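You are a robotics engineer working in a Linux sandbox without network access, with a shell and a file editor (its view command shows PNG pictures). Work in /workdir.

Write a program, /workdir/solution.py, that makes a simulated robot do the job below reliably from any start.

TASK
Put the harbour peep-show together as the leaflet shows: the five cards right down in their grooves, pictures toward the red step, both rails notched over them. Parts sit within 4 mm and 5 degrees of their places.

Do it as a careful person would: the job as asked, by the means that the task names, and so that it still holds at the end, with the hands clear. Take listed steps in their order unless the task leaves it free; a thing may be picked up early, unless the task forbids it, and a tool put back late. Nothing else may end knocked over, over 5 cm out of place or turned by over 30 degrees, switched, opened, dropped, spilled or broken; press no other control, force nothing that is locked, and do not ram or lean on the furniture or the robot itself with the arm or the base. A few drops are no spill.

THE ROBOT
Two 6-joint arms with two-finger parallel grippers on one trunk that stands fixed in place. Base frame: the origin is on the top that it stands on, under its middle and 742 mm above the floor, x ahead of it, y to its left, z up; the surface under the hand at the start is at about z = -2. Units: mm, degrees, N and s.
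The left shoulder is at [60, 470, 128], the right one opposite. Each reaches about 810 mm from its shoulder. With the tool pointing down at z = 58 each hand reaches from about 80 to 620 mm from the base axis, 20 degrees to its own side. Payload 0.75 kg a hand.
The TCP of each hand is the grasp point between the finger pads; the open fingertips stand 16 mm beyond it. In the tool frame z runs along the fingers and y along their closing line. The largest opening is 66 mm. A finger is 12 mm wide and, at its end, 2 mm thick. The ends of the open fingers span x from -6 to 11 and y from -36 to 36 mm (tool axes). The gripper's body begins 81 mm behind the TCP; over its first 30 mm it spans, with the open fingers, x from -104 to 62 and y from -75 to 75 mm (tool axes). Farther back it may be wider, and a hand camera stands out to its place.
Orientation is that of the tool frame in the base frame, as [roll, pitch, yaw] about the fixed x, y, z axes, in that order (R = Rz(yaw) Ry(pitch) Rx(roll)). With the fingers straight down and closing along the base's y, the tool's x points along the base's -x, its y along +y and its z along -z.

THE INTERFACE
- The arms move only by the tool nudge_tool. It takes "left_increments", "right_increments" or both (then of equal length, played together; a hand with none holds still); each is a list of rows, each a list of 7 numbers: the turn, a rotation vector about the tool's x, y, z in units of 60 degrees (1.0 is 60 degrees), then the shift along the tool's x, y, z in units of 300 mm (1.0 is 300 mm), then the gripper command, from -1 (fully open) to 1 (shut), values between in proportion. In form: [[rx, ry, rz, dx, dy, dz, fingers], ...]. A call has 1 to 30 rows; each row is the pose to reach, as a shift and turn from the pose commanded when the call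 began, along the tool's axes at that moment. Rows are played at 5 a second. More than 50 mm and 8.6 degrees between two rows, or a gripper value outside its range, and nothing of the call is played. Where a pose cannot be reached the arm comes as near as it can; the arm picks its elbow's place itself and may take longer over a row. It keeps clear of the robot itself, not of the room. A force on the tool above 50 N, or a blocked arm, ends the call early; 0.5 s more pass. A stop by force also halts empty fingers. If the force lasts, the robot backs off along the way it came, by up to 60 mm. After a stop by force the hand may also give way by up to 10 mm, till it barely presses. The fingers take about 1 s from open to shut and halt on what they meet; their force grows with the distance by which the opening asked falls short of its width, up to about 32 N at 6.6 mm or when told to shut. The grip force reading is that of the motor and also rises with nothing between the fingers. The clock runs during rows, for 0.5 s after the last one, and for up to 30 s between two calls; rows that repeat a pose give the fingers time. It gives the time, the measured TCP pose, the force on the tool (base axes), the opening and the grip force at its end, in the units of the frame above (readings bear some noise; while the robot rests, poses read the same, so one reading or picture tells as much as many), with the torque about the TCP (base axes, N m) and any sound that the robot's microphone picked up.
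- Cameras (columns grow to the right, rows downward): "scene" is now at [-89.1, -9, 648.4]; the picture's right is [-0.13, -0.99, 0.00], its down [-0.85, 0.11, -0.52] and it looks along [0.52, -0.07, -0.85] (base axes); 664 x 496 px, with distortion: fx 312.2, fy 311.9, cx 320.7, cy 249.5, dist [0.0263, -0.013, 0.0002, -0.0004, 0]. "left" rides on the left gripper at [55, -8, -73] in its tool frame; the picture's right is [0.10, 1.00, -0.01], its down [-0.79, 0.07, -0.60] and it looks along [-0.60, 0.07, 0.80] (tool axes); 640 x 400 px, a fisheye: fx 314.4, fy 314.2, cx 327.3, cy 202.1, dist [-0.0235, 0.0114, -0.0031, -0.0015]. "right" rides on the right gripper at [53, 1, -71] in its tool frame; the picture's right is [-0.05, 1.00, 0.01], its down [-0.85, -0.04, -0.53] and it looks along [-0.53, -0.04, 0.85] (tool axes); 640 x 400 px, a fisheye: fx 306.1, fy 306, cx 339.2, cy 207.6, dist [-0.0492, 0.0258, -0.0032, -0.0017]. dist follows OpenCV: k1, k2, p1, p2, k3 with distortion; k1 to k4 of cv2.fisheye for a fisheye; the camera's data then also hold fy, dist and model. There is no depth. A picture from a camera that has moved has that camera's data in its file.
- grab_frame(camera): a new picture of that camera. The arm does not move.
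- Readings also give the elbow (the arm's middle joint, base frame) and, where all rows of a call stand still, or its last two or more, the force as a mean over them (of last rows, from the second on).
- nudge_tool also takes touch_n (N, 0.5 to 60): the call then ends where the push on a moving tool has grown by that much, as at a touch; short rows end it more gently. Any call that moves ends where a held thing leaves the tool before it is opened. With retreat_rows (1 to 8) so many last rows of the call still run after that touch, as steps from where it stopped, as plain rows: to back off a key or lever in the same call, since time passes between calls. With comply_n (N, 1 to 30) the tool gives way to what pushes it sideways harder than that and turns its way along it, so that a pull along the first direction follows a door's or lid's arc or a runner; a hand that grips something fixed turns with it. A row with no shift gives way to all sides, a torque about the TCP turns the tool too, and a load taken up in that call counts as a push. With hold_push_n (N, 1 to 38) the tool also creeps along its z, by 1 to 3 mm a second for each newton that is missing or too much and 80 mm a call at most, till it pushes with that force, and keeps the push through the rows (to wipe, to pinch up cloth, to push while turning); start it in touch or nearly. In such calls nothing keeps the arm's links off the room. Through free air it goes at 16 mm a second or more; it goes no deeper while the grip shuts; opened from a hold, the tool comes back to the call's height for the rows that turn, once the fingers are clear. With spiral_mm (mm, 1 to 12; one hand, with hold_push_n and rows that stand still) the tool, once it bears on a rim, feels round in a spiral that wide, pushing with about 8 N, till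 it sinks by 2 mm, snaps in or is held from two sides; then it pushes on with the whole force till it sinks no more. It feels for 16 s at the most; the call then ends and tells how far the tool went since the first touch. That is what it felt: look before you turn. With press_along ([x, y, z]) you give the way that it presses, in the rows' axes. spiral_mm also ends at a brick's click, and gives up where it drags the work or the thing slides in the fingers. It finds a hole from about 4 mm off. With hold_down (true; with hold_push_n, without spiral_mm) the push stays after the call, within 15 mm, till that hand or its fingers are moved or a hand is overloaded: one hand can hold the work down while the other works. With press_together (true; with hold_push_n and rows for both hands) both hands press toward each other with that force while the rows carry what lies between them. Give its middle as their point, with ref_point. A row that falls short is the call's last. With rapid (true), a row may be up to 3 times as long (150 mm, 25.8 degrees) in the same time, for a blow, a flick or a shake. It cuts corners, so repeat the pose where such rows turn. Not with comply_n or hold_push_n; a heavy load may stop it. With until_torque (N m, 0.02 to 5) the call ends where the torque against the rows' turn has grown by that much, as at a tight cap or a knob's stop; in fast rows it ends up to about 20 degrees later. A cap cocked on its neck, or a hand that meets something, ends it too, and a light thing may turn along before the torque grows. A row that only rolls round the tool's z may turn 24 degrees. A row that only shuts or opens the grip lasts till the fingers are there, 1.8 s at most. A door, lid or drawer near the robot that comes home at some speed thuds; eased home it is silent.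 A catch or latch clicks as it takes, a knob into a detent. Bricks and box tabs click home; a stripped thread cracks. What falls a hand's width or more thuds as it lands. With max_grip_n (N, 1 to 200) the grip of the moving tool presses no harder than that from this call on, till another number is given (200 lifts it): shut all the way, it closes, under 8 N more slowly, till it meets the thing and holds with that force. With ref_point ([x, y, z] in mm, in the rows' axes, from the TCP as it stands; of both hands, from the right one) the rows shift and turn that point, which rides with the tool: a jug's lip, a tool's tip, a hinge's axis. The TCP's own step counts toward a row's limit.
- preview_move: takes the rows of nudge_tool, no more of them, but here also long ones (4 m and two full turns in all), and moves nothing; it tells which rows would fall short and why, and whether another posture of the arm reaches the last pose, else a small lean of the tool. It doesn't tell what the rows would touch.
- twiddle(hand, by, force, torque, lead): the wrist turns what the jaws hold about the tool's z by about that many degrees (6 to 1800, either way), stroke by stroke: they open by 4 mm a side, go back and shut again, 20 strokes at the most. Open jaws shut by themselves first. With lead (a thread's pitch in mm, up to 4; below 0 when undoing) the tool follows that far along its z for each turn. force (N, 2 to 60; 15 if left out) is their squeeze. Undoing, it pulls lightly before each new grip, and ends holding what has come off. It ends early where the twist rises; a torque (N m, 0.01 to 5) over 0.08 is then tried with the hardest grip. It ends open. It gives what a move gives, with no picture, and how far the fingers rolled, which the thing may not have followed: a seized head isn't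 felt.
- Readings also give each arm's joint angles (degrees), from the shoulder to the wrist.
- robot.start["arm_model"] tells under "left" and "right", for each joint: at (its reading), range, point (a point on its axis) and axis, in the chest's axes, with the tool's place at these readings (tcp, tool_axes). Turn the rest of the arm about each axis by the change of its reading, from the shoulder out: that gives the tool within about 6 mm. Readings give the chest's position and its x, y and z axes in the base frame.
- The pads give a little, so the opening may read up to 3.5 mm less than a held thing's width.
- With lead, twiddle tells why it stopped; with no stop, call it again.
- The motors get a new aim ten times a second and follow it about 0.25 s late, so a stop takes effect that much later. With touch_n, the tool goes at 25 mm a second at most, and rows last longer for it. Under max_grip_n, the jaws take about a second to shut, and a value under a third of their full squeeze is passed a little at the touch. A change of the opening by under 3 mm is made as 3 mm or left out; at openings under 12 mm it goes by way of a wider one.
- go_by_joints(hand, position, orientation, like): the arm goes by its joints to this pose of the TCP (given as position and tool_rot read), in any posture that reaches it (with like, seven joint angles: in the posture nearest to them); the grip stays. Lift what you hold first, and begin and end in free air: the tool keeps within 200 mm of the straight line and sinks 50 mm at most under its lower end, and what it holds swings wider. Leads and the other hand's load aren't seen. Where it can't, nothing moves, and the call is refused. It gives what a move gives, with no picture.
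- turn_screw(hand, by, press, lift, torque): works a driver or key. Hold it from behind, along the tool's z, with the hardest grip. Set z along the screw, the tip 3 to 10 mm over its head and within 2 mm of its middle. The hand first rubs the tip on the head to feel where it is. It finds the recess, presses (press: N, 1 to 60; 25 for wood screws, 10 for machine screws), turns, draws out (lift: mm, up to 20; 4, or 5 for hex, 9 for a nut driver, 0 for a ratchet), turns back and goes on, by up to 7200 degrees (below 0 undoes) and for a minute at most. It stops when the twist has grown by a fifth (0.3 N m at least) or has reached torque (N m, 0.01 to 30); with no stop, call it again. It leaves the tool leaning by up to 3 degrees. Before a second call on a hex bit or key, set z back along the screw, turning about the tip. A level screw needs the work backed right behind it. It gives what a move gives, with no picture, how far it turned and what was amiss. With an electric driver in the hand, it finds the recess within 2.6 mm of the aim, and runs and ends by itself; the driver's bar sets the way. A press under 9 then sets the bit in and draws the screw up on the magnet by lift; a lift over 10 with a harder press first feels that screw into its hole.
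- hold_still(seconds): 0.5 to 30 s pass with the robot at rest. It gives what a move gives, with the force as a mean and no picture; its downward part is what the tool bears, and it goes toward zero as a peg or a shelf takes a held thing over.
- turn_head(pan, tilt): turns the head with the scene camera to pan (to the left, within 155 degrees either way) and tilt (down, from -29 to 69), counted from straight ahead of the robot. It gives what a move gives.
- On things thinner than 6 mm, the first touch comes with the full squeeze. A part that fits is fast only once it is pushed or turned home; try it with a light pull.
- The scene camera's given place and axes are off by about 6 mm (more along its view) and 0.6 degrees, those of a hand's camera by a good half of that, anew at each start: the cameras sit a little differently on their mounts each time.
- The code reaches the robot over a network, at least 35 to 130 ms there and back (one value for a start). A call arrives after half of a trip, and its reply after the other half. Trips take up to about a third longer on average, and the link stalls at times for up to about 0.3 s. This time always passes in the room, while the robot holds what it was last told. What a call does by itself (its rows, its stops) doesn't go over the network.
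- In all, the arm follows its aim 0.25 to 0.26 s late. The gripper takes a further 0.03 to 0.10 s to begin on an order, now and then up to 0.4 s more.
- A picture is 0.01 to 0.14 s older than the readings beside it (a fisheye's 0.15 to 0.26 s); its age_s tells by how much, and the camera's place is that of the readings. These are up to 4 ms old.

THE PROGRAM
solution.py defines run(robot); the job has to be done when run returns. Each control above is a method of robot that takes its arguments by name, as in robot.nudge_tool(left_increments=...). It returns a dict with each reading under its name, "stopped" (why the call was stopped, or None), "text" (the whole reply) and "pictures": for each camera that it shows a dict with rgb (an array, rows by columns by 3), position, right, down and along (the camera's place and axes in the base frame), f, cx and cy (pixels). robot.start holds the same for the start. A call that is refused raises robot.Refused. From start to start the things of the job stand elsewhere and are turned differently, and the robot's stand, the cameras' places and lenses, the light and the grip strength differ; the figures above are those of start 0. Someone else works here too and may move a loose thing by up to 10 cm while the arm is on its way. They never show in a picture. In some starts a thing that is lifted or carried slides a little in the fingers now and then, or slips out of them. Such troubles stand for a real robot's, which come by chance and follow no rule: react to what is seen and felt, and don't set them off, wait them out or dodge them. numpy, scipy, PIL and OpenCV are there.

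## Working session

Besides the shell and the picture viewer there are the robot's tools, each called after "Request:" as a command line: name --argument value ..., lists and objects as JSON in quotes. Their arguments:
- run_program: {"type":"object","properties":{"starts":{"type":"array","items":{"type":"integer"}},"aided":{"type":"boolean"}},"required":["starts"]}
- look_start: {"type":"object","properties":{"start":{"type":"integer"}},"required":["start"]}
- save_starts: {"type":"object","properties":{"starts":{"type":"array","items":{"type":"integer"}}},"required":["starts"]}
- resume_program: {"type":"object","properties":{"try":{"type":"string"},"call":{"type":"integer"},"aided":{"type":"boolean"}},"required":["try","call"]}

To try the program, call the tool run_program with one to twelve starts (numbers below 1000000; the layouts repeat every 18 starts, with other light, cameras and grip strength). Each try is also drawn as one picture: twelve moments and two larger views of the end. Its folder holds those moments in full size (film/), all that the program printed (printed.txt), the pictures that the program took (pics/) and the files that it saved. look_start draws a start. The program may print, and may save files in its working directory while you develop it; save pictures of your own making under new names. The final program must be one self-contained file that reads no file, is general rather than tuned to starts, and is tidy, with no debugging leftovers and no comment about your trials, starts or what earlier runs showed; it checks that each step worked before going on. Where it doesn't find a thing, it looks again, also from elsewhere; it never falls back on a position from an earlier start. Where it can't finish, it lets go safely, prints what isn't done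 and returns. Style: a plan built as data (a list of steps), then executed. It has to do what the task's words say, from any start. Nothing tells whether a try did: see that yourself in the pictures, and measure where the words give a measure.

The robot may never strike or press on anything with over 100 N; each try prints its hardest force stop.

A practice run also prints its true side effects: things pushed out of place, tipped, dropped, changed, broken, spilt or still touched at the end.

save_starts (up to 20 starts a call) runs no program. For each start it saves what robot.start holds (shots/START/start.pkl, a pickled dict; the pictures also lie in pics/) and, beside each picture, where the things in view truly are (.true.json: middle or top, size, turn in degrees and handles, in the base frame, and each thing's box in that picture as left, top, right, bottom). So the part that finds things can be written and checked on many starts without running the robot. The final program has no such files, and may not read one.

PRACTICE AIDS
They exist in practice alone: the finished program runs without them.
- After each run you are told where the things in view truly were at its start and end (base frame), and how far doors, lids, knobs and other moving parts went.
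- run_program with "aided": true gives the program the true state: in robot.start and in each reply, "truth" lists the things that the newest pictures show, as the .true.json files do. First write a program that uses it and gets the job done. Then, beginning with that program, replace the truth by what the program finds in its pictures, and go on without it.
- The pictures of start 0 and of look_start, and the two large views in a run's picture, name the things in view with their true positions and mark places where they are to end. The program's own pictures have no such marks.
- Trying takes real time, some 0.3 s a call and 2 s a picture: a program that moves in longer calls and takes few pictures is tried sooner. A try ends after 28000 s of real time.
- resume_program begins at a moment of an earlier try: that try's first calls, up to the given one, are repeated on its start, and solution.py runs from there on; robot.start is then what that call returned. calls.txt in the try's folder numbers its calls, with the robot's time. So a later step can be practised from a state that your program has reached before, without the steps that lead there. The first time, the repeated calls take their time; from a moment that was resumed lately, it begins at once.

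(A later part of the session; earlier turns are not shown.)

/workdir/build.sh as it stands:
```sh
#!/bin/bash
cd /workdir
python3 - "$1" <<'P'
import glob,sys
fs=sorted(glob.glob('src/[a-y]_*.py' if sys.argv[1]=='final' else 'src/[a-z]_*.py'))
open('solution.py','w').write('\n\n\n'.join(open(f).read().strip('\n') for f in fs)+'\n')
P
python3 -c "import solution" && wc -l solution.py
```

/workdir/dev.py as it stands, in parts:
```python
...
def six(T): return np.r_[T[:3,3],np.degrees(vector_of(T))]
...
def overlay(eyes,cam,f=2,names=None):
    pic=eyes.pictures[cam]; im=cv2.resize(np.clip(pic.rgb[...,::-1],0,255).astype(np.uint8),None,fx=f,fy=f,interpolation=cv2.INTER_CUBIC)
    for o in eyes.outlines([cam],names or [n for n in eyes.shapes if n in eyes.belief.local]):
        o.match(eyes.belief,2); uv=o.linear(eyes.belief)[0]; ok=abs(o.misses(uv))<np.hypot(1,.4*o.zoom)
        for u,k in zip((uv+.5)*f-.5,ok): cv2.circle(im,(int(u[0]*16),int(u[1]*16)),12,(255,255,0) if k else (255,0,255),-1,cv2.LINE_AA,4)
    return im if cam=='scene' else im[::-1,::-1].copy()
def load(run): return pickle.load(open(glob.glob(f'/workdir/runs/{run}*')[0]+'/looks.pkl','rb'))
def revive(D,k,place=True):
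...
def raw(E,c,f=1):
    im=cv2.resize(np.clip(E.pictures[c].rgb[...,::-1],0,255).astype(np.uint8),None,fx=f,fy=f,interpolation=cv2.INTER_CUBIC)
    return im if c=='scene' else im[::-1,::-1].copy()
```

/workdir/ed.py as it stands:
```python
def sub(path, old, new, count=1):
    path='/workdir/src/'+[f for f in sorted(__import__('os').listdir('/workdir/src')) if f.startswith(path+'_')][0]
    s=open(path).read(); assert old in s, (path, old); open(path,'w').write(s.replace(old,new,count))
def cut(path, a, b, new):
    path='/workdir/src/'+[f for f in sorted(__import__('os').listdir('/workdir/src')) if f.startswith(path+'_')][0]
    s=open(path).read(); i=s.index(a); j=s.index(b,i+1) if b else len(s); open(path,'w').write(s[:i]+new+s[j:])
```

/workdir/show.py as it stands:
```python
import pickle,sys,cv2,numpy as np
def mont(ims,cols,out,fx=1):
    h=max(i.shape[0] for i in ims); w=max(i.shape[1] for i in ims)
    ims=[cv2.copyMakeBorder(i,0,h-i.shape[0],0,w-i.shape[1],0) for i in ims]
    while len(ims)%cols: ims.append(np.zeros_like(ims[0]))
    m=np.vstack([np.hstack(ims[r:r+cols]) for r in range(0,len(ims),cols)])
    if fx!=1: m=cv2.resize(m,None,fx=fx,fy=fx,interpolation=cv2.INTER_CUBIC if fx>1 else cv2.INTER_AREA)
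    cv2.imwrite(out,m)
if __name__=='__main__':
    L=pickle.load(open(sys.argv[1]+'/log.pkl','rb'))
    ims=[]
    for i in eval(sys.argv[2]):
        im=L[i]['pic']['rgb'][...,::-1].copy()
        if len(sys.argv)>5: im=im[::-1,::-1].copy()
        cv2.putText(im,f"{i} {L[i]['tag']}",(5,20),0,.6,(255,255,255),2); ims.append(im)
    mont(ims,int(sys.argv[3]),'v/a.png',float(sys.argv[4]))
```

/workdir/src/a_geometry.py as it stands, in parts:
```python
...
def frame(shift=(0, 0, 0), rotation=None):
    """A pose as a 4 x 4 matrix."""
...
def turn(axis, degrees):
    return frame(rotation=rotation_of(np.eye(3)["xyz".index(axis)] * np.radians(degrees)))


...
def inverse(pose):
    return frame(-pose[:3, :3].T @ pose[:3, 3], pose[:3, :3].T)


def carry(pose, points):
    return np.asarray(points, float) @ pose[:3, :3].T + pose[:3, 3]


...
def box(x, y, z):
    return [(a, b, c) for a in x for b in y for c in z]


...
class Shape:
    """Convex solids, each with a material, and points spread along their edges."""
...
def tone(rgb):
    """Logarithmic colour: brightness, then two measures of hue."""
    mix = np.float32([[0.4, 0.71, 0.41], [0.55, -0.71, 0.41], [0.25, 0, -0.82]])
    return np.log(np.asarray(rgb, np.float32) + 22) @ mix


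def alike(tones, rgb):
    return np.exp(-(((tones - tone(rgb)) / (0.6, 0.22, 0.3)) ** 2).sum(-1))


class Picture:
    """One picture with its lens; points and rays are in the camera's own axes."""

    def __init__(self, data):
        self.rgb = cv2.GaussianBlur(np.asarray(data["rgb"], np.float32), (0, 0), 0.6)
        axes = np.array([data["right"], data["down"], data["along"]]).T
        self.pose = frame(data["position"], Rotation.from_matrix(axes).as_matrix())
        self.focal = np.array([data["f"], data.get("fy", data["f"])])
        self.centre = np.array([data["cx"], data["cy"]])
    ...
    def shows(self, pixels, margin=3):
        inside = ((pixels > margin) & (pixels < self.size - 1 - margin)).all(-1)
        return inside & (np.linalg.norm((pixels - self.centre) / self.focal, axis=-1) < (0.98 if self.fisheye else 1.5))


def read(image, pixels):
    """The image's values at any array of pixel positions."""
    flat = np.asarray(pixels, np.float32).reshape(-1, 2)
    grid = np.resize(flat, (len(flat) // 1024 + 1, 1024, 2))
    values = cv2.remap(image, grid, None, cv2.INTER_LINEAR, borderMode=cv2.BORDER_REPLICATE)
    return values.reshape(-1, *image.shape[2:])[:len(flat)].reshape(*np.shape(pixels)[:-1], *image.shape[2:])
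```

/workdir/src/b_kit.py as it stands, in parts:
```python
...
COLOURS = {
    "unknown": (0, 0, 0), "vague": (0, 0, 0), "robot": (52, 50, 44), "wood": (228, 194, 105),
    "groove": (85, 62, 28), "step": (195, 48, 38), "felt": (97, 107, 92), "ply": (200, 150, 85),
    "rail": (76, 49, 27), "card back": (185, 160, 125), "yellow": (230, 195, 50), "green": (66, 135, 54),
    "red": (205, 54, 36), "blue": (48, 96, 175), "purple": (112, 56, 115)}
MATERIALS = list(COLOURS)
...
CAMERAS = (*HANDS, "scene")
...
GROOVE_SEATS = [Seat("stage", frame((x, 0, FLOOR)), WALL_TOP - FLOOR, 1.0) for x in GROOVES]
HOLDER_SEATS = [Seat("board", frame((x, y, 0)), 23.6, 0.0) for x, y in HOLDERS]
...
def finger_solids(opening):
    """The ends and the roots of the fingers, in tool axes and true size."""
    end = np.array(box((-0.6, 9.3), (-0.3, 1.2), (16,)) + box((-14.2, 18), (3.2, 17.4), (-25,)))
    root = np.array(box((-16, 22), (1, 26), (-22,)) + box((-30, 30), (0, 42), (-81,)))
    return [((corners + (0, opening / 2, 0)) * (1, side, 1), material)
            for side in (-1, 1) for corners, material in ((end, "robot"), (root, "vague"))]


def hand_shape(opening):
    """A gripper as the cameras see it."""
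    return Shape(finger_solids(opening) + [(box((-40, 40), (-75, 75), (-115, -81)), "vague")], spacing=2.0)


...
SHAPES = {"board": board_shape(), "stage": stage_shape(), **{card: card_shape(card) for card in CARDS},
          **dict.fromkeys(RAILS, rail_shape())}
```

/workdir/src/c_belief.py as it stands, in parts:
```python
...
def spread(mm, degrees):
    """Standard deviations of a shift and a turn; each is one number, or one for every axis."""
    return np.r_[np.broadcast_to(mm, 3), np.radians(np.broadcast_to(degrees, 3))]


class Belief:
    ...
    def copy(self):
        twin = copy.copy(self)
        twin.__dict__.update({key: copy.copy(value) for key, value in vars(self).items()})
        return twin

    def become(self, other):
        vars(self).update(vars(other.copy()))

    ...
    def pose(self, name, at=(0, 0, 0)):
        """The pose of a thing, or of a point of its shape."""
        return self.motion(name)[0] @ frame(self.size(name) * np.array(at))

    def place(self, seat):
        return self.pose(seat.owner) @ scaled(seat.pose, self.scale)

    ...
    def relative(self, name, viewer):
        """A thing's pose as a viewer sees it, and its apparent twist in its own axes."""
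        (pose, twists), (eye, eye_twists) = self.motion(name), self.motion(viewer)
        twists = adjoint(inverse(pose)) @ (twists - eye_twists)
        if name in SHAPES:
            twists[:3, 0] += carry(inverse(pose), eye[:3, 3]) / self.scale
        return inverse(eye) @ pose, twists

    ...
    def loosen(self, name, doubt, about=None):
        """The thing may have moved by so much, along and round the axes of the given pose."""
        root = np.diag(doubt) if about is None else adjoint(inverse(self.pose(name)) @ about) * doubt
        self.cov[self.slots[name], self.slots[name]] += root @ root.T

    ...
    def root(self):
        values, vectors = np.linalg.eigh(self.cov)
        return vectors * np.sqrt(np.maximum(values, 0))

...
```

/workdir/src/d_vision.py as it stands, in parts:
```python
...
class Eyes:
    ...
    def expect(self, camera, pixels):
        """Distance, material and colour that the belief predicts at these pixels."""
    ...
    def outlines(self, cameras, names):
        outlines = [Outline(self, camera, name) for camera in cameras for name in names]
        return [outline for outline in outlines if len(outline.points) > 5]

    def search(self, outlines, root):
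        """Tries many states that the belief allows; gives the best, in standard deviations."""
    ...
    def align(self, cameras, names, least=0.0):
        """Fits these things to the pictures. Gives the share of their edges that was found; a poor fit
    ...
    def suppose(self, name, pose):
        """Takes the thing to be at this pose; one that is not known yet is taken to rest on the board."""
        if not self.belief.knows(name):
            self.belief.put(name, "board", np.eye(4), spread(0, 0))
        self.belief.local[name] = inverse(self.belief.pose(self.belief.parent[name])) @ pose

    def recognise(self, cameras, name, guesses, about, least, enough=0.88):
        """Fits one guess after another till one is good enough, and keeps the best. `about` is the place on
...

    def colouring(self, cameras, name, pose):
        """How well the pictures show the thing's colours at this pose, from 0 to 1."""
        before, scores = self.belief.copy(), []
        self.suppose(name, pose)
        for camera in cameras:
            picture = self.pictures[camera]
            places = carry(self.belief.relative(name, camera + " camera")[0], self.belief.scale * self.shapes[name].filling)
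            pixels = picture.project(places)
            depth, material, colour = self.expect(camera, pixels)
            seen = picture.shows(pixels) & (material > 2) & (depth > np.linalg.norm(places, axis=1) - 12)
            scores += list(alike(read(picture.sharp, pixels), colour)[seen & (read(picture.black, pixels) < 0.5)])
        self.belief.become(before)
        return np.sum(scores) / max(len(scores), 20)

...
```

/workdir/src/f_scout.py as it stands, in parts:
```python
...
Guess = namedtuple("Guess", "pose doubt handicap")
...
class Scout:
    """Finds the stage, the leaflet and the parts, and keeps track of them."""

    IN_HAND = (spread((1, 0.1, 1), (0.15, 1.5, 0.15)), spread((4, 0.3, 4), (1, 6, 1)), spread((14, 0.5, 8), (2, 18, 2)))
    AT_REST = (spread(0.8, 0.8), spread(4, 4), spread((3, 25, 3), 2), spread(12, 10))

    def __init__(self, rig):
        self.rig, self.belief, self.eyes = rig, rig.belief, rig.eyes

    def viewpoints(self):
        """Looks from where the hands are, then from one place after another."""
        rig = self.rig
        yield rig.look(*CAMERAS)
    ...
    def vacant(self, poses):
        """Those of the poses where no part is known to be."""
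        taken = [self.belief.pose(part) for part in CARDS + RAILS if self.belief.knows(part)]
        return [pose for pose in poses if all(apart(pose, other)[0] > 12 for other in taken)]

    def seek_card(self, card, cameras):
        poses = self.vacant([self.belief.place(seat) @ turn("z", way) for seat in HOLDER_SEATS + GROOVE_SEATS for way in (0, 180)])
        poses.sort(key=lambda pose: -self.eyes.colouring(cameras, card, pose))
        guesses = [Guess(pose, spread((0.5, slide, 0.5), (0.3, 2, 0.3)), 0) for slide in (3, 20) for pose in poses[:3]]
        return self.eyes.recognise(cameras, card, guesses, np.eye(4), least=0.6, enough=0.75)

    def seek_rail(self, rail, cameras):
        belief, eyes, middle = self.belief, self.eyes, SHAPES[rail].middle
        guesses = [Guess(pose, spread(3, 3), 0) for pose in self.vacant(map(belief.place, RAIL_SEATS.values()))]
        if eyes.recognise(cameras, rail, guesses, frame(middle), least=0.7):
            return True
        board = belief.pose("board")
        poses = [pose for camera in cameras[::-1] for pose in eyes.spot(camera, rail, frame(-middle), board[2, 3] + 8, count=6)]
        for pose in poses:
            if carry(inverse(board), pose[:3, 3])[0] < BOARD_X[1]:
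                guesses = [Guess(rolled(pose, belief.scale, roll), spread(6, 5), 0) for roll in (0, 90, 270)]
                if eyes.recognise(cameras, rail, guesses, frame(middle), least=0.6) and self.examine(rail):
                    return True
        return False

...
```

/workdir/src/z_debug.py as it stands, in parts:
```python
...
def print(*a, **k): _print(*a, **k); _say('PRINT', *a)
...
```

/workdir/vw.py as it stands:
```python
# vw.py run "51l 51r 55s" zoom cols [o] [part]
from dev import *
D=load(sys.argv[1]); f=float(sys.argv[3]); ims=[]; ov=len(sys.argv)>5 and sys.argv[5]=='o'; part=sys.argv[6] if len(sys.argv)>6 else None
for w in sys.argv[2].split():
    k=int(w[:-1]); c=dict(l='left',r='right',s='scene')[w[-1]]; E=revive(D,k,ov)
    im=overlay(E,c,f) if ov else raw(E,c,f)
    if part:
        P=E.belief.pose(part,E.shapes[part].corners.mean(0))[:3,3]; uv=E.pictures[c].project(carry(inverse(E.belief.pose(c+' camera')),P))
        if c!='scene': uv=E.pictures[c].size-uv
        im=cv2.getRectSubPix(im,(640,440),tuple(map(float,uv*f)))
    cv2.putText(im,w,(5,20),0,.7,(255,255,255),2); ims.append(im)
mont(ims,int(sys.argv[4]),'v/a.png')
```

View /workdir/v/a.png

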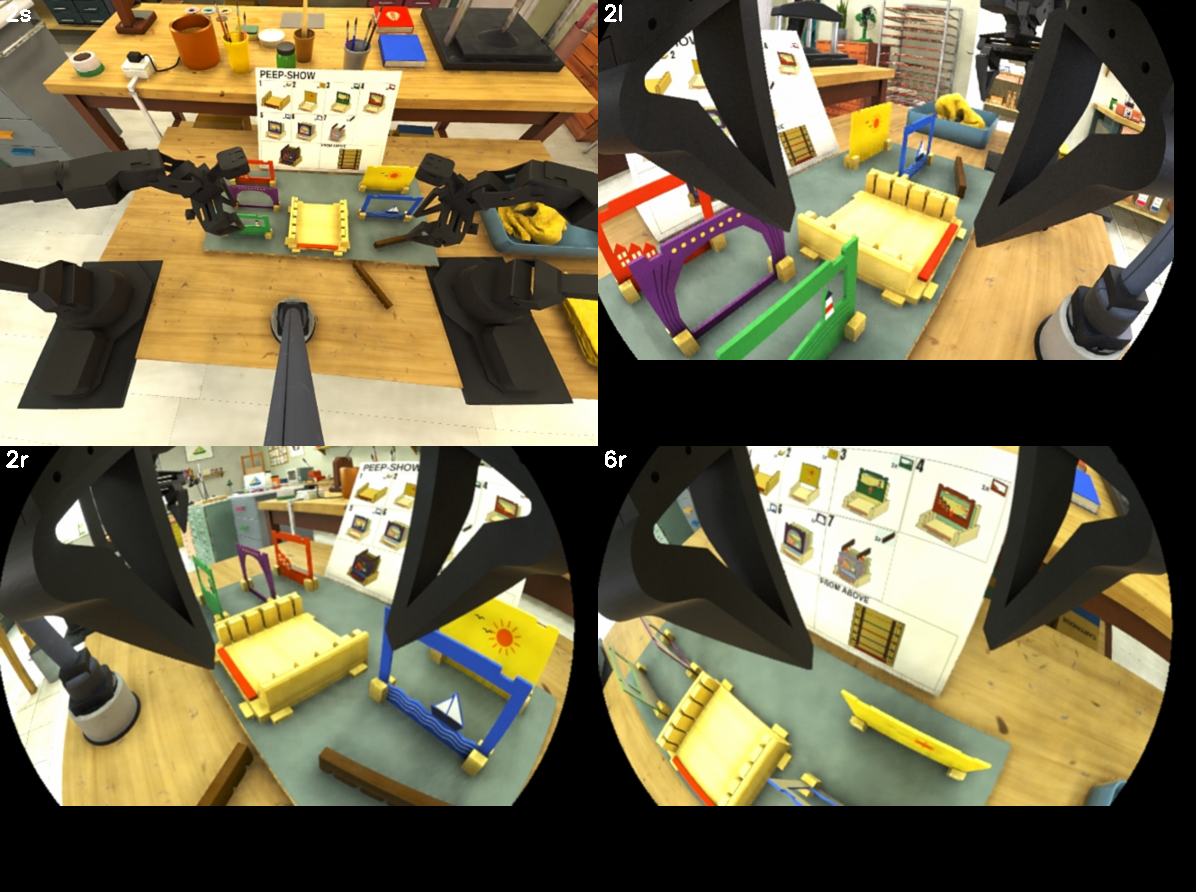

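```bash
cd /workdir && python3 vw.py 013_start46 "68r 69r 71r 69s" 2 2 o "second rail"
```

```text
(no output)
```

View /workdir/v/a.png

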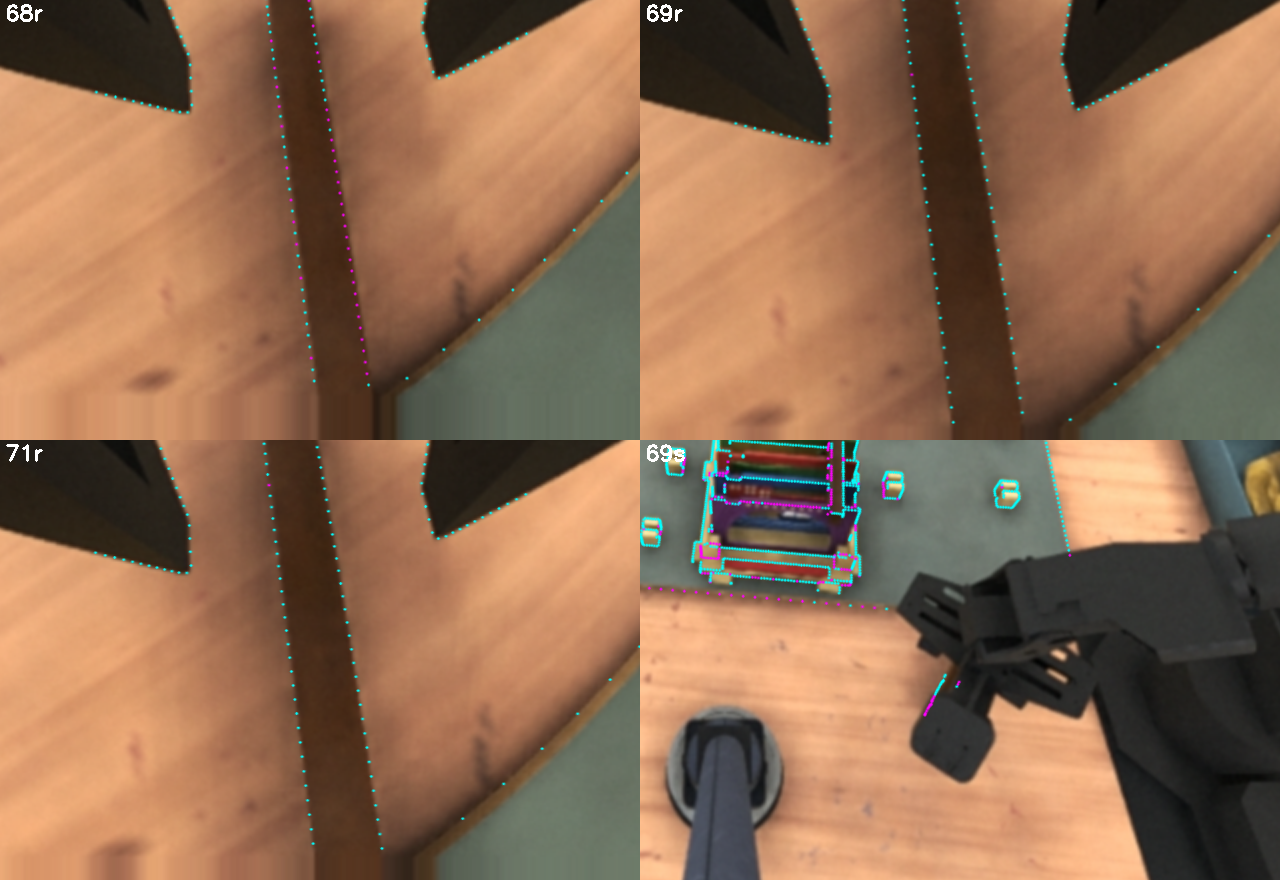

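```bash
cd /workdir && cat > t15.py <<'E'
from dev import *
D=load('013_start46'); n='second rail'
for cams in (['right','scene'],['right']):
  for seed in range(3):
    E=revive(D,69); B=E.belief; E.random=np.random.default_rng(seed); a=B.local[n].copy()
    B.loosen(n,spread(.8,.8),B.pose(n)@frame(SHAPES[n].middle))
    os_=E.outlines(cams,[n]); root=B.root(); st=E.search(os_,root)
    print(cams,[len(o.points) for o in os_],'search',(root@st)[B.slots[n]]*[1,1,1,57,57,57],end=' ')
    print('%.2f'%E.align(cams,[n]),six(inverse(a)@B.local[n]))
E=revive(D,69); cv2.imwrite('v/a.png',overlay(E,'right',1.6))
E
python3 t15.py
```

```text
['right', 'scene'] [88, 31] search [ 0.2   0.22 -0.2   0.22  0.07 -0.14] 0.47 [ 0.   -0.84  0.43  1.53  0.07 -1.88]
['right', 'scene'] [88, 31] search [ 0.18  0.16 -0.15  0.17  0.06 -0.12] 0.47 [ 0.02 -0.86  0.4   1.51  0.05 -1.91]
['right', 'scene'] [88, 31] search [ 0.15  0.25 -0.23  0.25  0.05 -0.14] 0.47 [ 0.01 -0.85  0.42  1.51  0.05 -1.9 ]
['right'] [88] search [ 0.18  0.11 -0.1   0.12  0.06 -0.02] 1.00 [ 0.17 -0.01  0.23  0.12  0.11  0.02]
['right'] [88] search [ 0.17  0.17 -0.15  0.18  0.05  0.04] 1.00 [ 0.18 -0.01  0.23  0.13  0.11  0.02]
['right'] [88] search [ 0.18  0.25 -0.23  0.26  0.06 -0.01] 1.00 [ 0.17 -0.01  0.23  0.13  0.11  0.02]
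```

View /workdir/v/a.png

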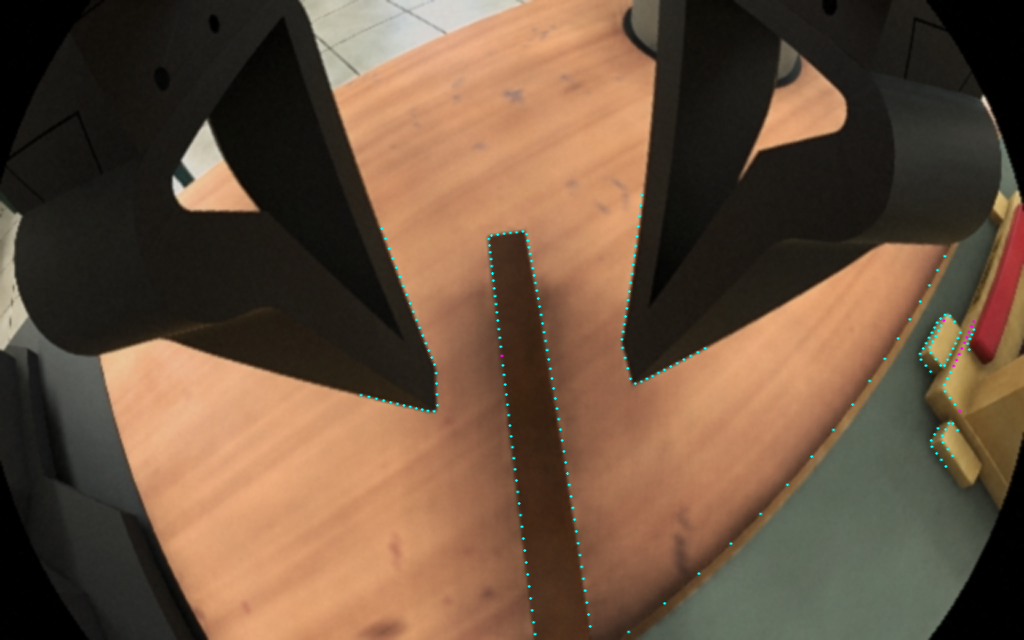

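```bash
cd /workdir && python3 - <<'E'
from ed import *
sub('b','''    return Shape(finger_solids(opening) + [(box((-40, 40), (-75, 75), (-115, -81)), "vague")], spacing=2.0)''',
'''    body = [box((-40, 40), (-75, 75), (-115, -81)), box((-40, 40), (-35, 35), (-230, -115)),
            box((35, 105), (-32, 32), (-130, -55))]
    return Shape(finger_solids(opening) + [(corners, "vague") for corners in body], spacing=2.0)''')
sub('f',", spread((3, 25, 3), 2), spread(12, 10))",", spread((2, 25, 2), 1))")
cut('a','def alike(','class Picture','''def alike(tones, rgb):
    """How near these tones are to a colour, however bright and vivid the picture is."""
    seen, due = tones[..., 1:], tone(rgb)[..., 1:]
    vividness = np.clip((seen * due).sum(-1) / ((due * due).sum(-1) + 1e-9), 0.7, 2)[..., None]
    return np.exp(-(((seen / vividness - due) / 0.3) ** 2).sum(-1))


''')
E
cat > t16.py <<'E'
from dev import *
for r in sorted(glob.glob('runs/01[23]*')):
    D=load(r[5:]); E=revive(D,2); B=E.belief; out=r[9:]
    for c,j in zip(('yellow','blue','red','purple','green'),range(5)):
        poses=[B.place(s)@turn('z',w) for s in HOLDER_SEATS+GROOVE_SEATS for w in (0,180)]
        sc=np.array([E.colouring(CAMERAS,c,p) for p in poses]); t=sc[2*j]; sc[2*j]=0
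        out+=f' | {t:.2f} {sc.max():.2f} {(sc>t).sum()}'
    print(out)
D=load('013_start46'); ims=[]
for k in (2,69,73):
    E=revive(D,k); im=raw(E,'scene',1); px=np.dstack(np.meshgrid(np.arange(0,664,1.),np.arange(0,496,1.))); m=E.expect('scene',px)[1]
    cv2.drawContours(im,cv2.findContours(np.uint8(m==1),cv2.RETR_LIST,1)[0],-1,(255,255,0)); ims.append(im[100:400,130:560])
mont(ims,3,'v/a.png')
E
python3 t16.py; python3 t15.py >/dev/null; python3 t16.py >/dev/null
```

```text
start21 | 0.89 0.88 0 | 0.78 0.79 2 | 0.71 0.79 5 | 0.74 0.77 3 | 0.83 0.85 3
start27 | 0.88 0.82 0 | 0.82 0.76 0 | 0.45 0.75 5 | 0.61 0.75 5 | 0.83 0.79 0
start29 | 0.82 0.88 4 | 0.78 0.81 3 | 0.62 0.80 6 | 0.67 0.79 6 | 0.82 0.86 4
start30 | 0.84 0.89 4 | 0.85 0.81 0 | 0.69 0.80 5 | 0.77 0.79 1 | 0.94 0.87 0
start31 | 0.86 0.85 0 | 0.70 0.79 5 | 0.39 0.78 7 | 0.66 0.77 5 | 0.81 0.82 2
start32 | 0.87 0.90 2 | 0.82 0.82 1 | 0.69 0.82 5 | 0.66 0.81 5 | 0.87 0.87 0
start34 | 0.88 0.84 0 | 0.84 0.77 0 | 0.70 0.77 5 | 0.80 0.76 0 | 0.90 0.82 0
start35 | 0.84 0.91 4 | 0.80 0.82 3 | 0.70 0.82 5 | 0.79 0.80 2 | 0.91 0.88 0
start36 | 0.87 0.86 0 | 0.80 0.78 0 | 0.85 0.77 0 | 0.68 0.77 5 | 0.85 0.82 0
start37 | 0.89 0.82 0 | 0.86 0.71 0 | 0.71 0.71 0 | 0.77 0.68 0 | 0.86 0.78 0
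start38 | 0.87 0.76 0 | 0.86 0.71 0 | 0.30 0.71 6 | 0.60 0.69 5 | 0.87 0.76 0
start40 | 0.86 0.89 2 | 0.84 0.80 0 | 0.70 0.79 5 | 0.75 0.77 2 | 0.85 0.86 1
start41 | 0.81 0.90 5 | 0.73 0.81 5 | 0.56 0.81 5 | 0.72 0.79 5 | 0.85 0.87 3
start42 | 0.83 0.90 3 | 0.77 0.82 3 | 0.56 0.82 5 | 0.79 0.80 2 | 0.85 0.87 3
start43 | 0.87 0.88 1 | 0.67 0.79 5 | 0.55 0.78 7 | 0.62 0.76 5 | 0.80 0.84 4
start44 | 0.88 0.88 0 | 0.70 0.80 5 | 0.48 0.79 5 | 0.62 0.78 5 | 0.84 0.85 2
start46 | 0.83 0.89 4 | 0.82 0.81 0 | 0.76 0.81 5 | 0.80 0.79 0 | 0.91 0.87 0
start51 | 0.84 0.85 1 | 0.68 0.79 5 | 0.60 0.79 7 | 0.74 0.77 2 | 0.82 0.82 0
start54 | 0.87 0.88 1 | 0.86 0.80 0 | 0.74 0.79 3 | 0.75 0.78 3 | 0.85 0.84 0
start55 | 0.88 0.86 0 | 0.81 0.79 0 | 0.49 0.79 5 | 0.68 0.77 5 | 0.85 0.85 1
start56 | 0.88 0.86 0 | 0.75 0.78 4 | 0.47 0.77 7 | 0.60 0.76 5 | 0.80 0.84 4
start57 | 0.89 0.86 0 | 0.83 0.79 0 | 0.62 0.78 5 | 0.68 0.77 4 | 0.86 0.83 0
```

View /workdir/v/a.png

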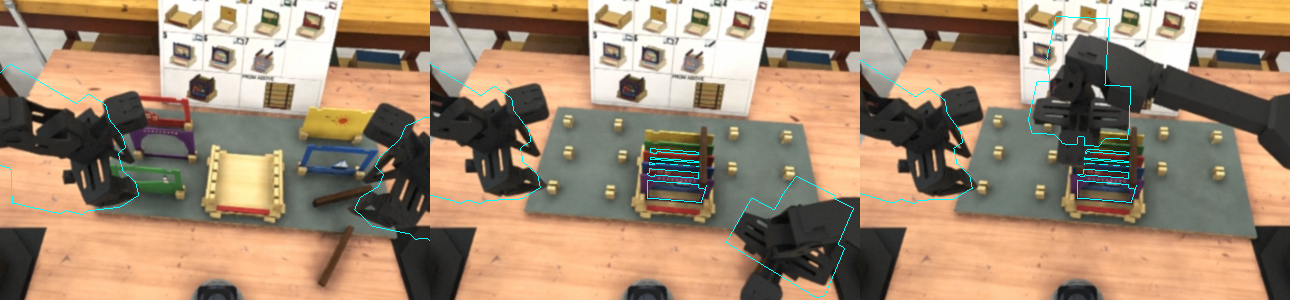

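```bash
cd /workdir && python3 - <<'E'
from ed import *
sub('b','box((35, 105), (-32, 32), (-130, -55))','box((-108, -40), (-28, 28), (-135, -78))')
sub('d','''            depth, material, colour = self.expect(camera, pixels)
            seen = picture.shows(pixels) & (material > 2) & (depth > np.linalg.norm(places, axis=1) - 12)
            scores += list(alike(read(picture.sharp, pixels), colour)[seen & (read(picture.black, pixels) < 0.5)])''',
'''            seen = picture.shows(pixels) & (self.expect(camera, pixels)[1] == MATERIALS.index(card))
            scores += list(alike(read(picture.sharp, pixels), COLOURS[card])[seen & (read(picture.black, pixels) < 0.5)])''')
sub('d','''    def colouring(self, cameras, name, pose):
        """How well the pictures show the thing's colours at this pose, from 0 to 1."""
        before, scores = self.belief.copy(), []
        self.suppose(name, pose)''','''    def colouring(self, cameras, card, pose):
        """How well the pictures show a card's colour at this pose, from 0 to 1."""
        before, scores = self.belief.copy(), []
        self.suppose(card, pose)''')
sub('d','''            places = carry(self.belief.relative(name, camera + " camera")[0], self.belief.scale * self.shapes[name].filling)''',
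'''            places = carry(self.belief.relative(card, camera + " camera")[0], self.belief.scale * SHAPES[card].filling)''')
sub('a','''    seen, due = tones[..., 1:], tone(rgb)[..., 1:]
    vividness = np.clip((seen * due).sum(-1) / ((due * due).sum(-1) + 1e-9), 0.7, 2)[..., None]''','''    seen, due = tones[..., 1:], tone(rgb)[1:]
    vividness = np.clip(seen @ due / (due @ due), 0.7, 2)[..., None]''')
cut('f','    def seek_card(','    def seek_rail(','''    def seek_card(self, card, cameras):
        poses = self.vacant(map(self.belief.place, HOLDER_SEATS + GROOVE_SEATS))
        poses.sort(key=lambda pose: -self.eyes.colouring(cameras, card, pose))
        guesses = [Guess(pose @ turn("z", way), spread((0.5, slide, 0.5), (0.3, 2, 0.3)), 0)
                   for way, slide in ((0, 3), (0, 20), (180, 3)) for pose in poses]
        return self.eyes.recognise(cameras, card, guesses, np.eye(4), least=0.6, enough=0.75)

''')
E
cat > t16.py <<'E'
from dev import *
for r in sorted(glob.glob('runs/01[23]*')):
    D=load(r[5:]); E=revive(D,2); B=E.belief; out=r[9:]; worst=(0,)
    for c,j in zip(('yellow','blue','red','purple','green'),range(5)):
        poses=[B.place(s) for s in HOLDER_SEATS+GROOVE_SEATS]
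        sc=np.array([E.colouring(CAMERAS,c,p) for p in poses]); t=sc[j]; sc[j]=0; al=[]
        for p,w in product(poses[:5],(0,180)):
            b=B.copy(); p=p@turn('z',w); E.suppose(c,p); B.loosen(c,spread((0.5, 3, 0.5), (0.3, 2, 0.3)),p); al.append(E.align(CAMERAS,[c])); B.become(b)
        a=al[2*j]; al[2*j]=0; back=al[2*j+1]; al[2*j+1]=0
        out+=f' | {t-sc.max():.1f} {a:.2f} {back:.2f} {max(al):.2f}'.replace('0.','.')
    print(out)
D=load('013_start46'); ims=[]
for k in (2,69,73):
    E=revive(D,k); im=raw(E,'scene',1); px=np.dstack(np.meshgrid(np.arange(0,664,1.),np.arange(0,496,1.))); m=E.expect('scene',px)[1]
    cv2.drawContours(im,cv2.findContours(np.uint8(m==1),cv2.RETR_LIST,1)[0],-1,(255,255,0)); ims.append(im[100:430,130:560])
mont(ims,3,'v/a.png')
E
python3 t15.py | head -1; time python3 t16.py
```

```text
['right', 'scene'] [88] search [ 0.19  0.19 -0.17  0.2   0.06  0.  ] 1.00 [ 0.17 -0.01  0.23  0.12  0.11  0.03]
start21 | .4 .91 .41 .77 | .6 .88 .20 .57 | .7 .91 .54 .53 | .7 .86 .62 .57 | .7 .91 .47 .56
start27 | .3 .85 .29 .73 | .7 .90 .15 .53 | .4 .90 .22 .55 | .5 .79 .66 .41 | .7 .86 .46 .61
start29 | .6 .87 .50 .83 | .6 .89 .26 .58 | .6 .92 .67 .53 | .5 .89 .63 .59 | .7 .89 .53 .63
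start30 | .6 .88 .52 .63 | .7 .94 .24 .64 | .6 .92 .60 .53 | .7 .83 .55 .57 | .8 .90 .49 .51
start31 | .4 .95 .47 .83 | .5 .88 .18 .53 | .3 .89 .50 .54 | .5 .83 .55 .45 | .7 .90 .42 .50
start32 | .4 .74 .39 .70 | .7 .93 .23 .58 | .6 .90 .28 .55 | .5 .82 .64 .52 | .8 .86 .45 .57
start34 | .4 .86 .35 .69 | .7 .90 .28 .53 | .6 .92 .32 .51 | .7 .85 .61 .46 | .8 .86 .44 .52
start35 | .6 .89 .50 .57 | .7 .93 .18 .59 | .6 .88 .59 .55 | .6 .87 .58 .56 | .8 .93 .39 .55
start36 | .3 .87 .36 .69 | .6 .93 .27 .52 | .8 .93 .54 .51 | .6 .95 .64 .35 | .8 .93 .48 .58
start37 | .5 .73 .36 .80 | .7 .89 .28 .62 | .7 .88 .60 .53 | .6 .87 .53 .55 | .7 .87 .47 .59
start38 | .4 .92 .27 .80 | .7 .91 .24 .54 | .2 .89 .28 .54 | .5 .82 .60 .37 | .7 .89 .50 .59
start40 | .6 .73 .52 .83 | .7 .93 .31 .59 | .6 .92 .68 .56 | .6 .82 .66 .51 | .7 .92 .42 .63
start41 | .6 .72 .38 .55 | .5 .89 .24 .57 | .4 .90 .63 .47 | .6 .82 .63 .68 | .7 .88 .49 .60
start42 | .6 .82 .50 .60 | .6 .90 .17 .70 | .4 .87 .62 .58 | .7 .86 .61 .61 | .8 .91 .56 .60
start43 | .6 .77 .46 .74 | .5 .90 .20 .58 | .5 .84 .51 .48 | .5 .86 .64 .67 | .7 .84 .47 .51
start44 | .6 .79 .44 .78 | .5 .92 .30 .52 | .4 .86 .47 .53 | .5 .83 .61 .59 | .7 .88 .45 .61
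start46 | .7 .81 .56 .71 | .7 .94 .24 .65 | .7 .91 .66 .59 | .7 .83 .59 .66 | .8 .91 .47 .64
start51 | .7 .72 .47 .77 | .4 .92 .29 .66 | .5 .89 .55 .53 | .6 .80 .59 .54 | .7 .86 .51 .56
start54 | .5 .75 .34 .68 | .7 .89 .25 .64 | .7 .92 .46 .59 | .6 .93 .60 .55 | .7 .92 .45 .55
start55 | .6 .78 .39 .84 | .6 .91 .23 .62 | .4 .91 .50 .55 | .5 .84 .63 .42 | .7 .79 .42 .54
start56 | .5 .86 .41 .84 | .5 .91 .21 .56 | .4 .90 .31 .54 | .5 .84 .65 .53 | .7 .87 .43 .59
start57 | .5 .86 .25 .69 | .7 .89 .25 .57 | .6 .90 .47 .54 | .6 .87 .69 .40 | .7 .91 .38 .59
real	2m58.083s
user	2m54.662s
sys	0m0.754s
```

View /workdir/v/a.png

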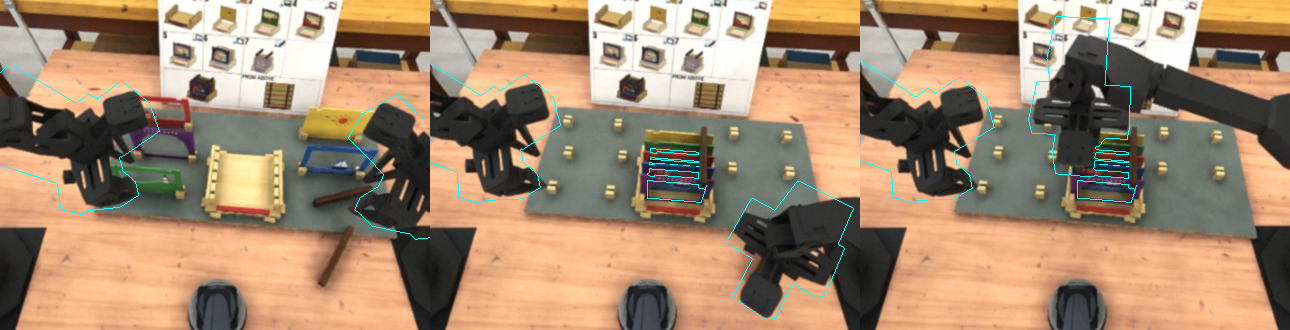

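```bash
cd /workdir && python3 - <<'E'
from ed import *
cut('f','    def seek_card(','    def seek_rail(','''    def seek_card(self, card, cameras):
        """Tries the free holders and grooves, those first that show the card's colour."""
        poses = self.vacant(map(self.belief.place, HOLDER_SEATS + GROOVE_SEATS))
        colouring = np.array([self.eyes.colouring(cameras, card, pose) for pose in poses])
        guesses = [Guess(poses[i] @ turn("z", way), spread((0.5, slide, 0.5), (0.3, 2, 0.3)), colouring.max() - colouring[i])
                   for i in np.argsort(-colouring) if colouring[i] > colouring.max() - 0.15
                   for way, slide in ((0, 3), (0, 20), (180, 3))]
        return self.eyes.recognise(cameras, card, guesses, np.eye(4), least=0.6, enough=0.78)

''')
E
./build.sh; ls shots | tr '\n' ' '; python3 -c "
import json,glob
d=json.load(open(glob.glob('shots/3/pics/*scene.true.json')[0])); print(str(d)[:500])"
```

```text
1547 solution.py
0 1 10 11 12 13 14 15 16 17 18 19 2 3 4 5 6 7 8 9 {'time_s': 0.0, 'things': [{'name': 'yellow sky card', 'centre': [450.0, -294.0, 67.0], 'size': [145.0, 3.0, 108.0], 'yaw': -91.0, 'tilt': 0, 'foot_top_z': [12.0, 121.0], 'box': [342, 171, 404, 212]}, {'name': 'green hills card', 'centre': [262.0, 126.0, 58.0], 'size': [145.0, 3.0, 108.0], 'yaw': -91.0, 'tilt': 0, 'foot_top_z': [-5.0, 121.0], 'box': [152, 279, 245, 321]}, {'name': 'red houses card', 'centre': [455.0, 133.0, 61.0], 'size': [145.0, 3.0, 108.0], 'yaw': -91.0, 'tilt': 0, 'foot_top_z
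```

Request:
save_starts --starts '[100,101,102,103,104,105,106,107,108,109,110,111,112,113,114,115,116,117,118,119]'

```text
shots/100: start.pkl, pics/000_scene.true.json, pics/000_right.true.json, pics/000_left.true.json
shots/101: start.pkl, pics/000_scene.true.json, pics/000_right.true.json, pics/000_left.true.json
shots/102: start.pkl, pics/000_scene.true.json, pics/000_right.true.json, pics/000_left.true.json
shots/103: start.pkl, pics/000_scene.true.json, pics/000_right.true.json, pics/000_left.true.json
shots/104: start.pkl, pics/000_scene.true.json, pics/000_right.true.json, pics/000_left.true.json
shots/105: start.pkl, pics/000_scene.true.json, pics/000_right.true.json, pics/000_left.true.json
shots/106: start.pkl, pics/000_scene.true.json, pics/000_right.true.json, pics/000_left.true.json
shots/107: start.pkl, pics/000_scene.true.json, pics/000_right.true.json, pics/000_left.true.json
shots/108: start.pkl, pics/000_scene.true.json, pics/000_right.true.json, pics/000_left.true.json
shots/109: start.pkl, pics/000_scene.true.json, pics/000_right.true.json, pics/000_left.true.json
shots/110: start.pkl, pics/000_scene.true.json, pics/000_right.true.json, pics/000_left.true.json
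shots/111: start.pkl, pics/000_scene.true.json, pics/000_right.true.json, pics/000_left.true.json
shots/112: start.pkl, pics/000_scene.true.json, pics/000_right.true.json, pics/000_left.true.json
shots/113: start.pkl, pics/000_scene.true.json, pics/000_right.true.json, pics/000_left.true.json
shots/114: start.pkl, pics/000_scene.true.json, pics/000_right.true.json, pics/000_left.true.json
shots/115: start.pkl, pics/000_scene.true.json, pics/000_right.true.json, pics/000_left.true.json
shots/116: start.pkl, pics/000_scene.true.json, pics/000_right.true.json, pics/000_left.true.json
shots/117: start.pkl, pics/000_scene.true.json, pics/000_right.true.json, pics/000_left.true.json
shots/118: start.pkl, pics/000_scene.true.json, pics/000_right.true.json, pics/000_left.true.json
shots/119: start.pkl, pics/000_scene.true.json, pics/000_right.true.json, pics/000_left.true.json
```

Request:
save_starts --starts '[120,121,122,123,124,125,126,127,128,129,130,131,132,133,134,135,136,137,138,139]'

```text
shots/120: start.pkl, pics/000_scene.true.json, pics/000_right.true.json, pics/000_left.true.json
shots/121: start.pkl, pics/000_scene.true.json, pics/000_right.true.json, pics/000_left.true.json
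shots/122: start.pkl, pics/000_scene.true.json, pics/000_right.true.json, pics/000_left.true.json
shots/123: start.pkl, pics/000_scene.true.json, pics/000_right.true.json, pics/000_left.true.json
shots/124: start.pkl, pics/000_scene.true.json, pics/000_right.true.json, pics/000_left.true.json
shots/125: start.pkl, pics/000_scene.true.json, pics/000_right.true.json, pics/000_left.true.json
shots/126: start.pkl, pics/000_scene.true.json, pics/000_right.true.json, pics/000_left.true.json
shots/127: start.pkl, pics/000_scene.true.json, pics/000_right.true.json, pics/000_left.true.json
shots/128: start.pkl, pics/000_scene.true.json, pics/000_right.true.json, pics/000_left.true.json
shots/129: start.pkl, pics/000_scene.true.json, pics/000_right.true.json, pics/000_left.true.json
shots/130: start.pkl, pics/000_scene.true.json, pics/000_right.true.json, pics/000_left.true.json
shots/131: start.pkl, pics/000_scene.true.json, pics/000_right.true.json, pics/000_left.true.json
shots/132: start.pkl, pics/000_scene.true.json, pics/000_right.true.json, pics/000_left.true.json
shots/133: start.pkl, pics/000_scene.true.json, pics/000_right.true.json, pics/000_left.true.json
shots/134: start.pkl, pics/000_scene.true.json, pics/000_right.true.json, pics/000_left.true.json
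shots/135: start.pkl, pics/000_scene.true.json, pics/000_right.true.json, pics/000_left.true.json
shots/136: start.pkl, pics/000_scene.true.json, pics/000_right.true.json, pics/000_left.true.json
shots/137: start.pkl, pics/000_scene.true.json, pics/000_right.true.json, pics/000_left.true.json
shots/138: start.pkl, pics/000_scene.true.json, pics/000_right.true.json, pics/000_left.true.json
shots/139: start.pkl, pics/000_scene.true.json, pics/000_right.true.json, pics/000_left.true.json
```

Request:
save_starts --starts '[140,141,142,143,144,145,146,147,148,149,150,151,152,153,154,155,156,157,158,159]'

```text
shots/140: start.pkl, pics/000_scene.true.json, pics/000_right.true.json, pics/000_left.true.json
shots/141: start.pkl, pics/000_scene.true.json, pics/000_right.true.json, pics/000_left.true.json
shots/142: start.pkl, pics/000_scene.true.json, pics/000_right.true.json, pics/000_left.true.json
shots/143: start.pkl, pics/000_scene.true.json, pics/000_right.true.json, pics/000_left.true.json
shots/144: start.pkl, pics/000_scene.true.json, pics/000_right.true.json, pics/000_left.true.json
shots/145: start.pkl, pics/000_scene.true.json, pics/000_right.true.json, pics/000_left.true.json
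shots/146: start.pkl, pics/000_scene.true.json, pics/000_right.true.json, pics/000_left.true.json
shots/147: start.pkl, pics/000_scene.true.json, pics/000_right.true.json, pics/000_left.true.json
shots/148: start.pkl, pics/000_scene.true.json, pics/000_right.true.json, pics/000_left.true.json
shots/149: start.pkl, pics/000_scene.true.json, pics/000_right.true.json, pics/000_left.true.json
shots/150: start.pkl, pics/000_scene.true.json, pics/000_right.true.json, pics/000_left.true.json
shots/151: start.pkl, pics/000_scene.true.json, pics/000_right.true.json, pics/000_left.true.json
shots/152: start.pkl, pics/000_scene.true.json, pics/000_right.true.json, pics/000_left.true.json
shots/153: start.pkl, pics/000_scene.true.json, pics/000_right.true.json, pics/000_left.true.json
shots/154: start.pkl, pics/000_scene.true.json, pics/000_right.true.json, pics/000_left.true.json
shots/155: start.pkl, pics/000_scene.true.json, pics/000_right.true.json, pics/000_left.true.json
shots/156: start.pkl, pics/000_scene.true.json, pics/000_right.true.json, pics/000_left.true.json
shots/157: start.pkl, pics/000_scene.true.json, pics/000_right.true.json, pics/000_left.true.json
shots/158: start.pkl, pics/000_scene.true.json, pics/000_right.true.json, pics/000_left.true.json
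shots/159: start.pkl, pics/000_scene.true.json, pics/000_right.true.json, pics/000_left.true.json
```

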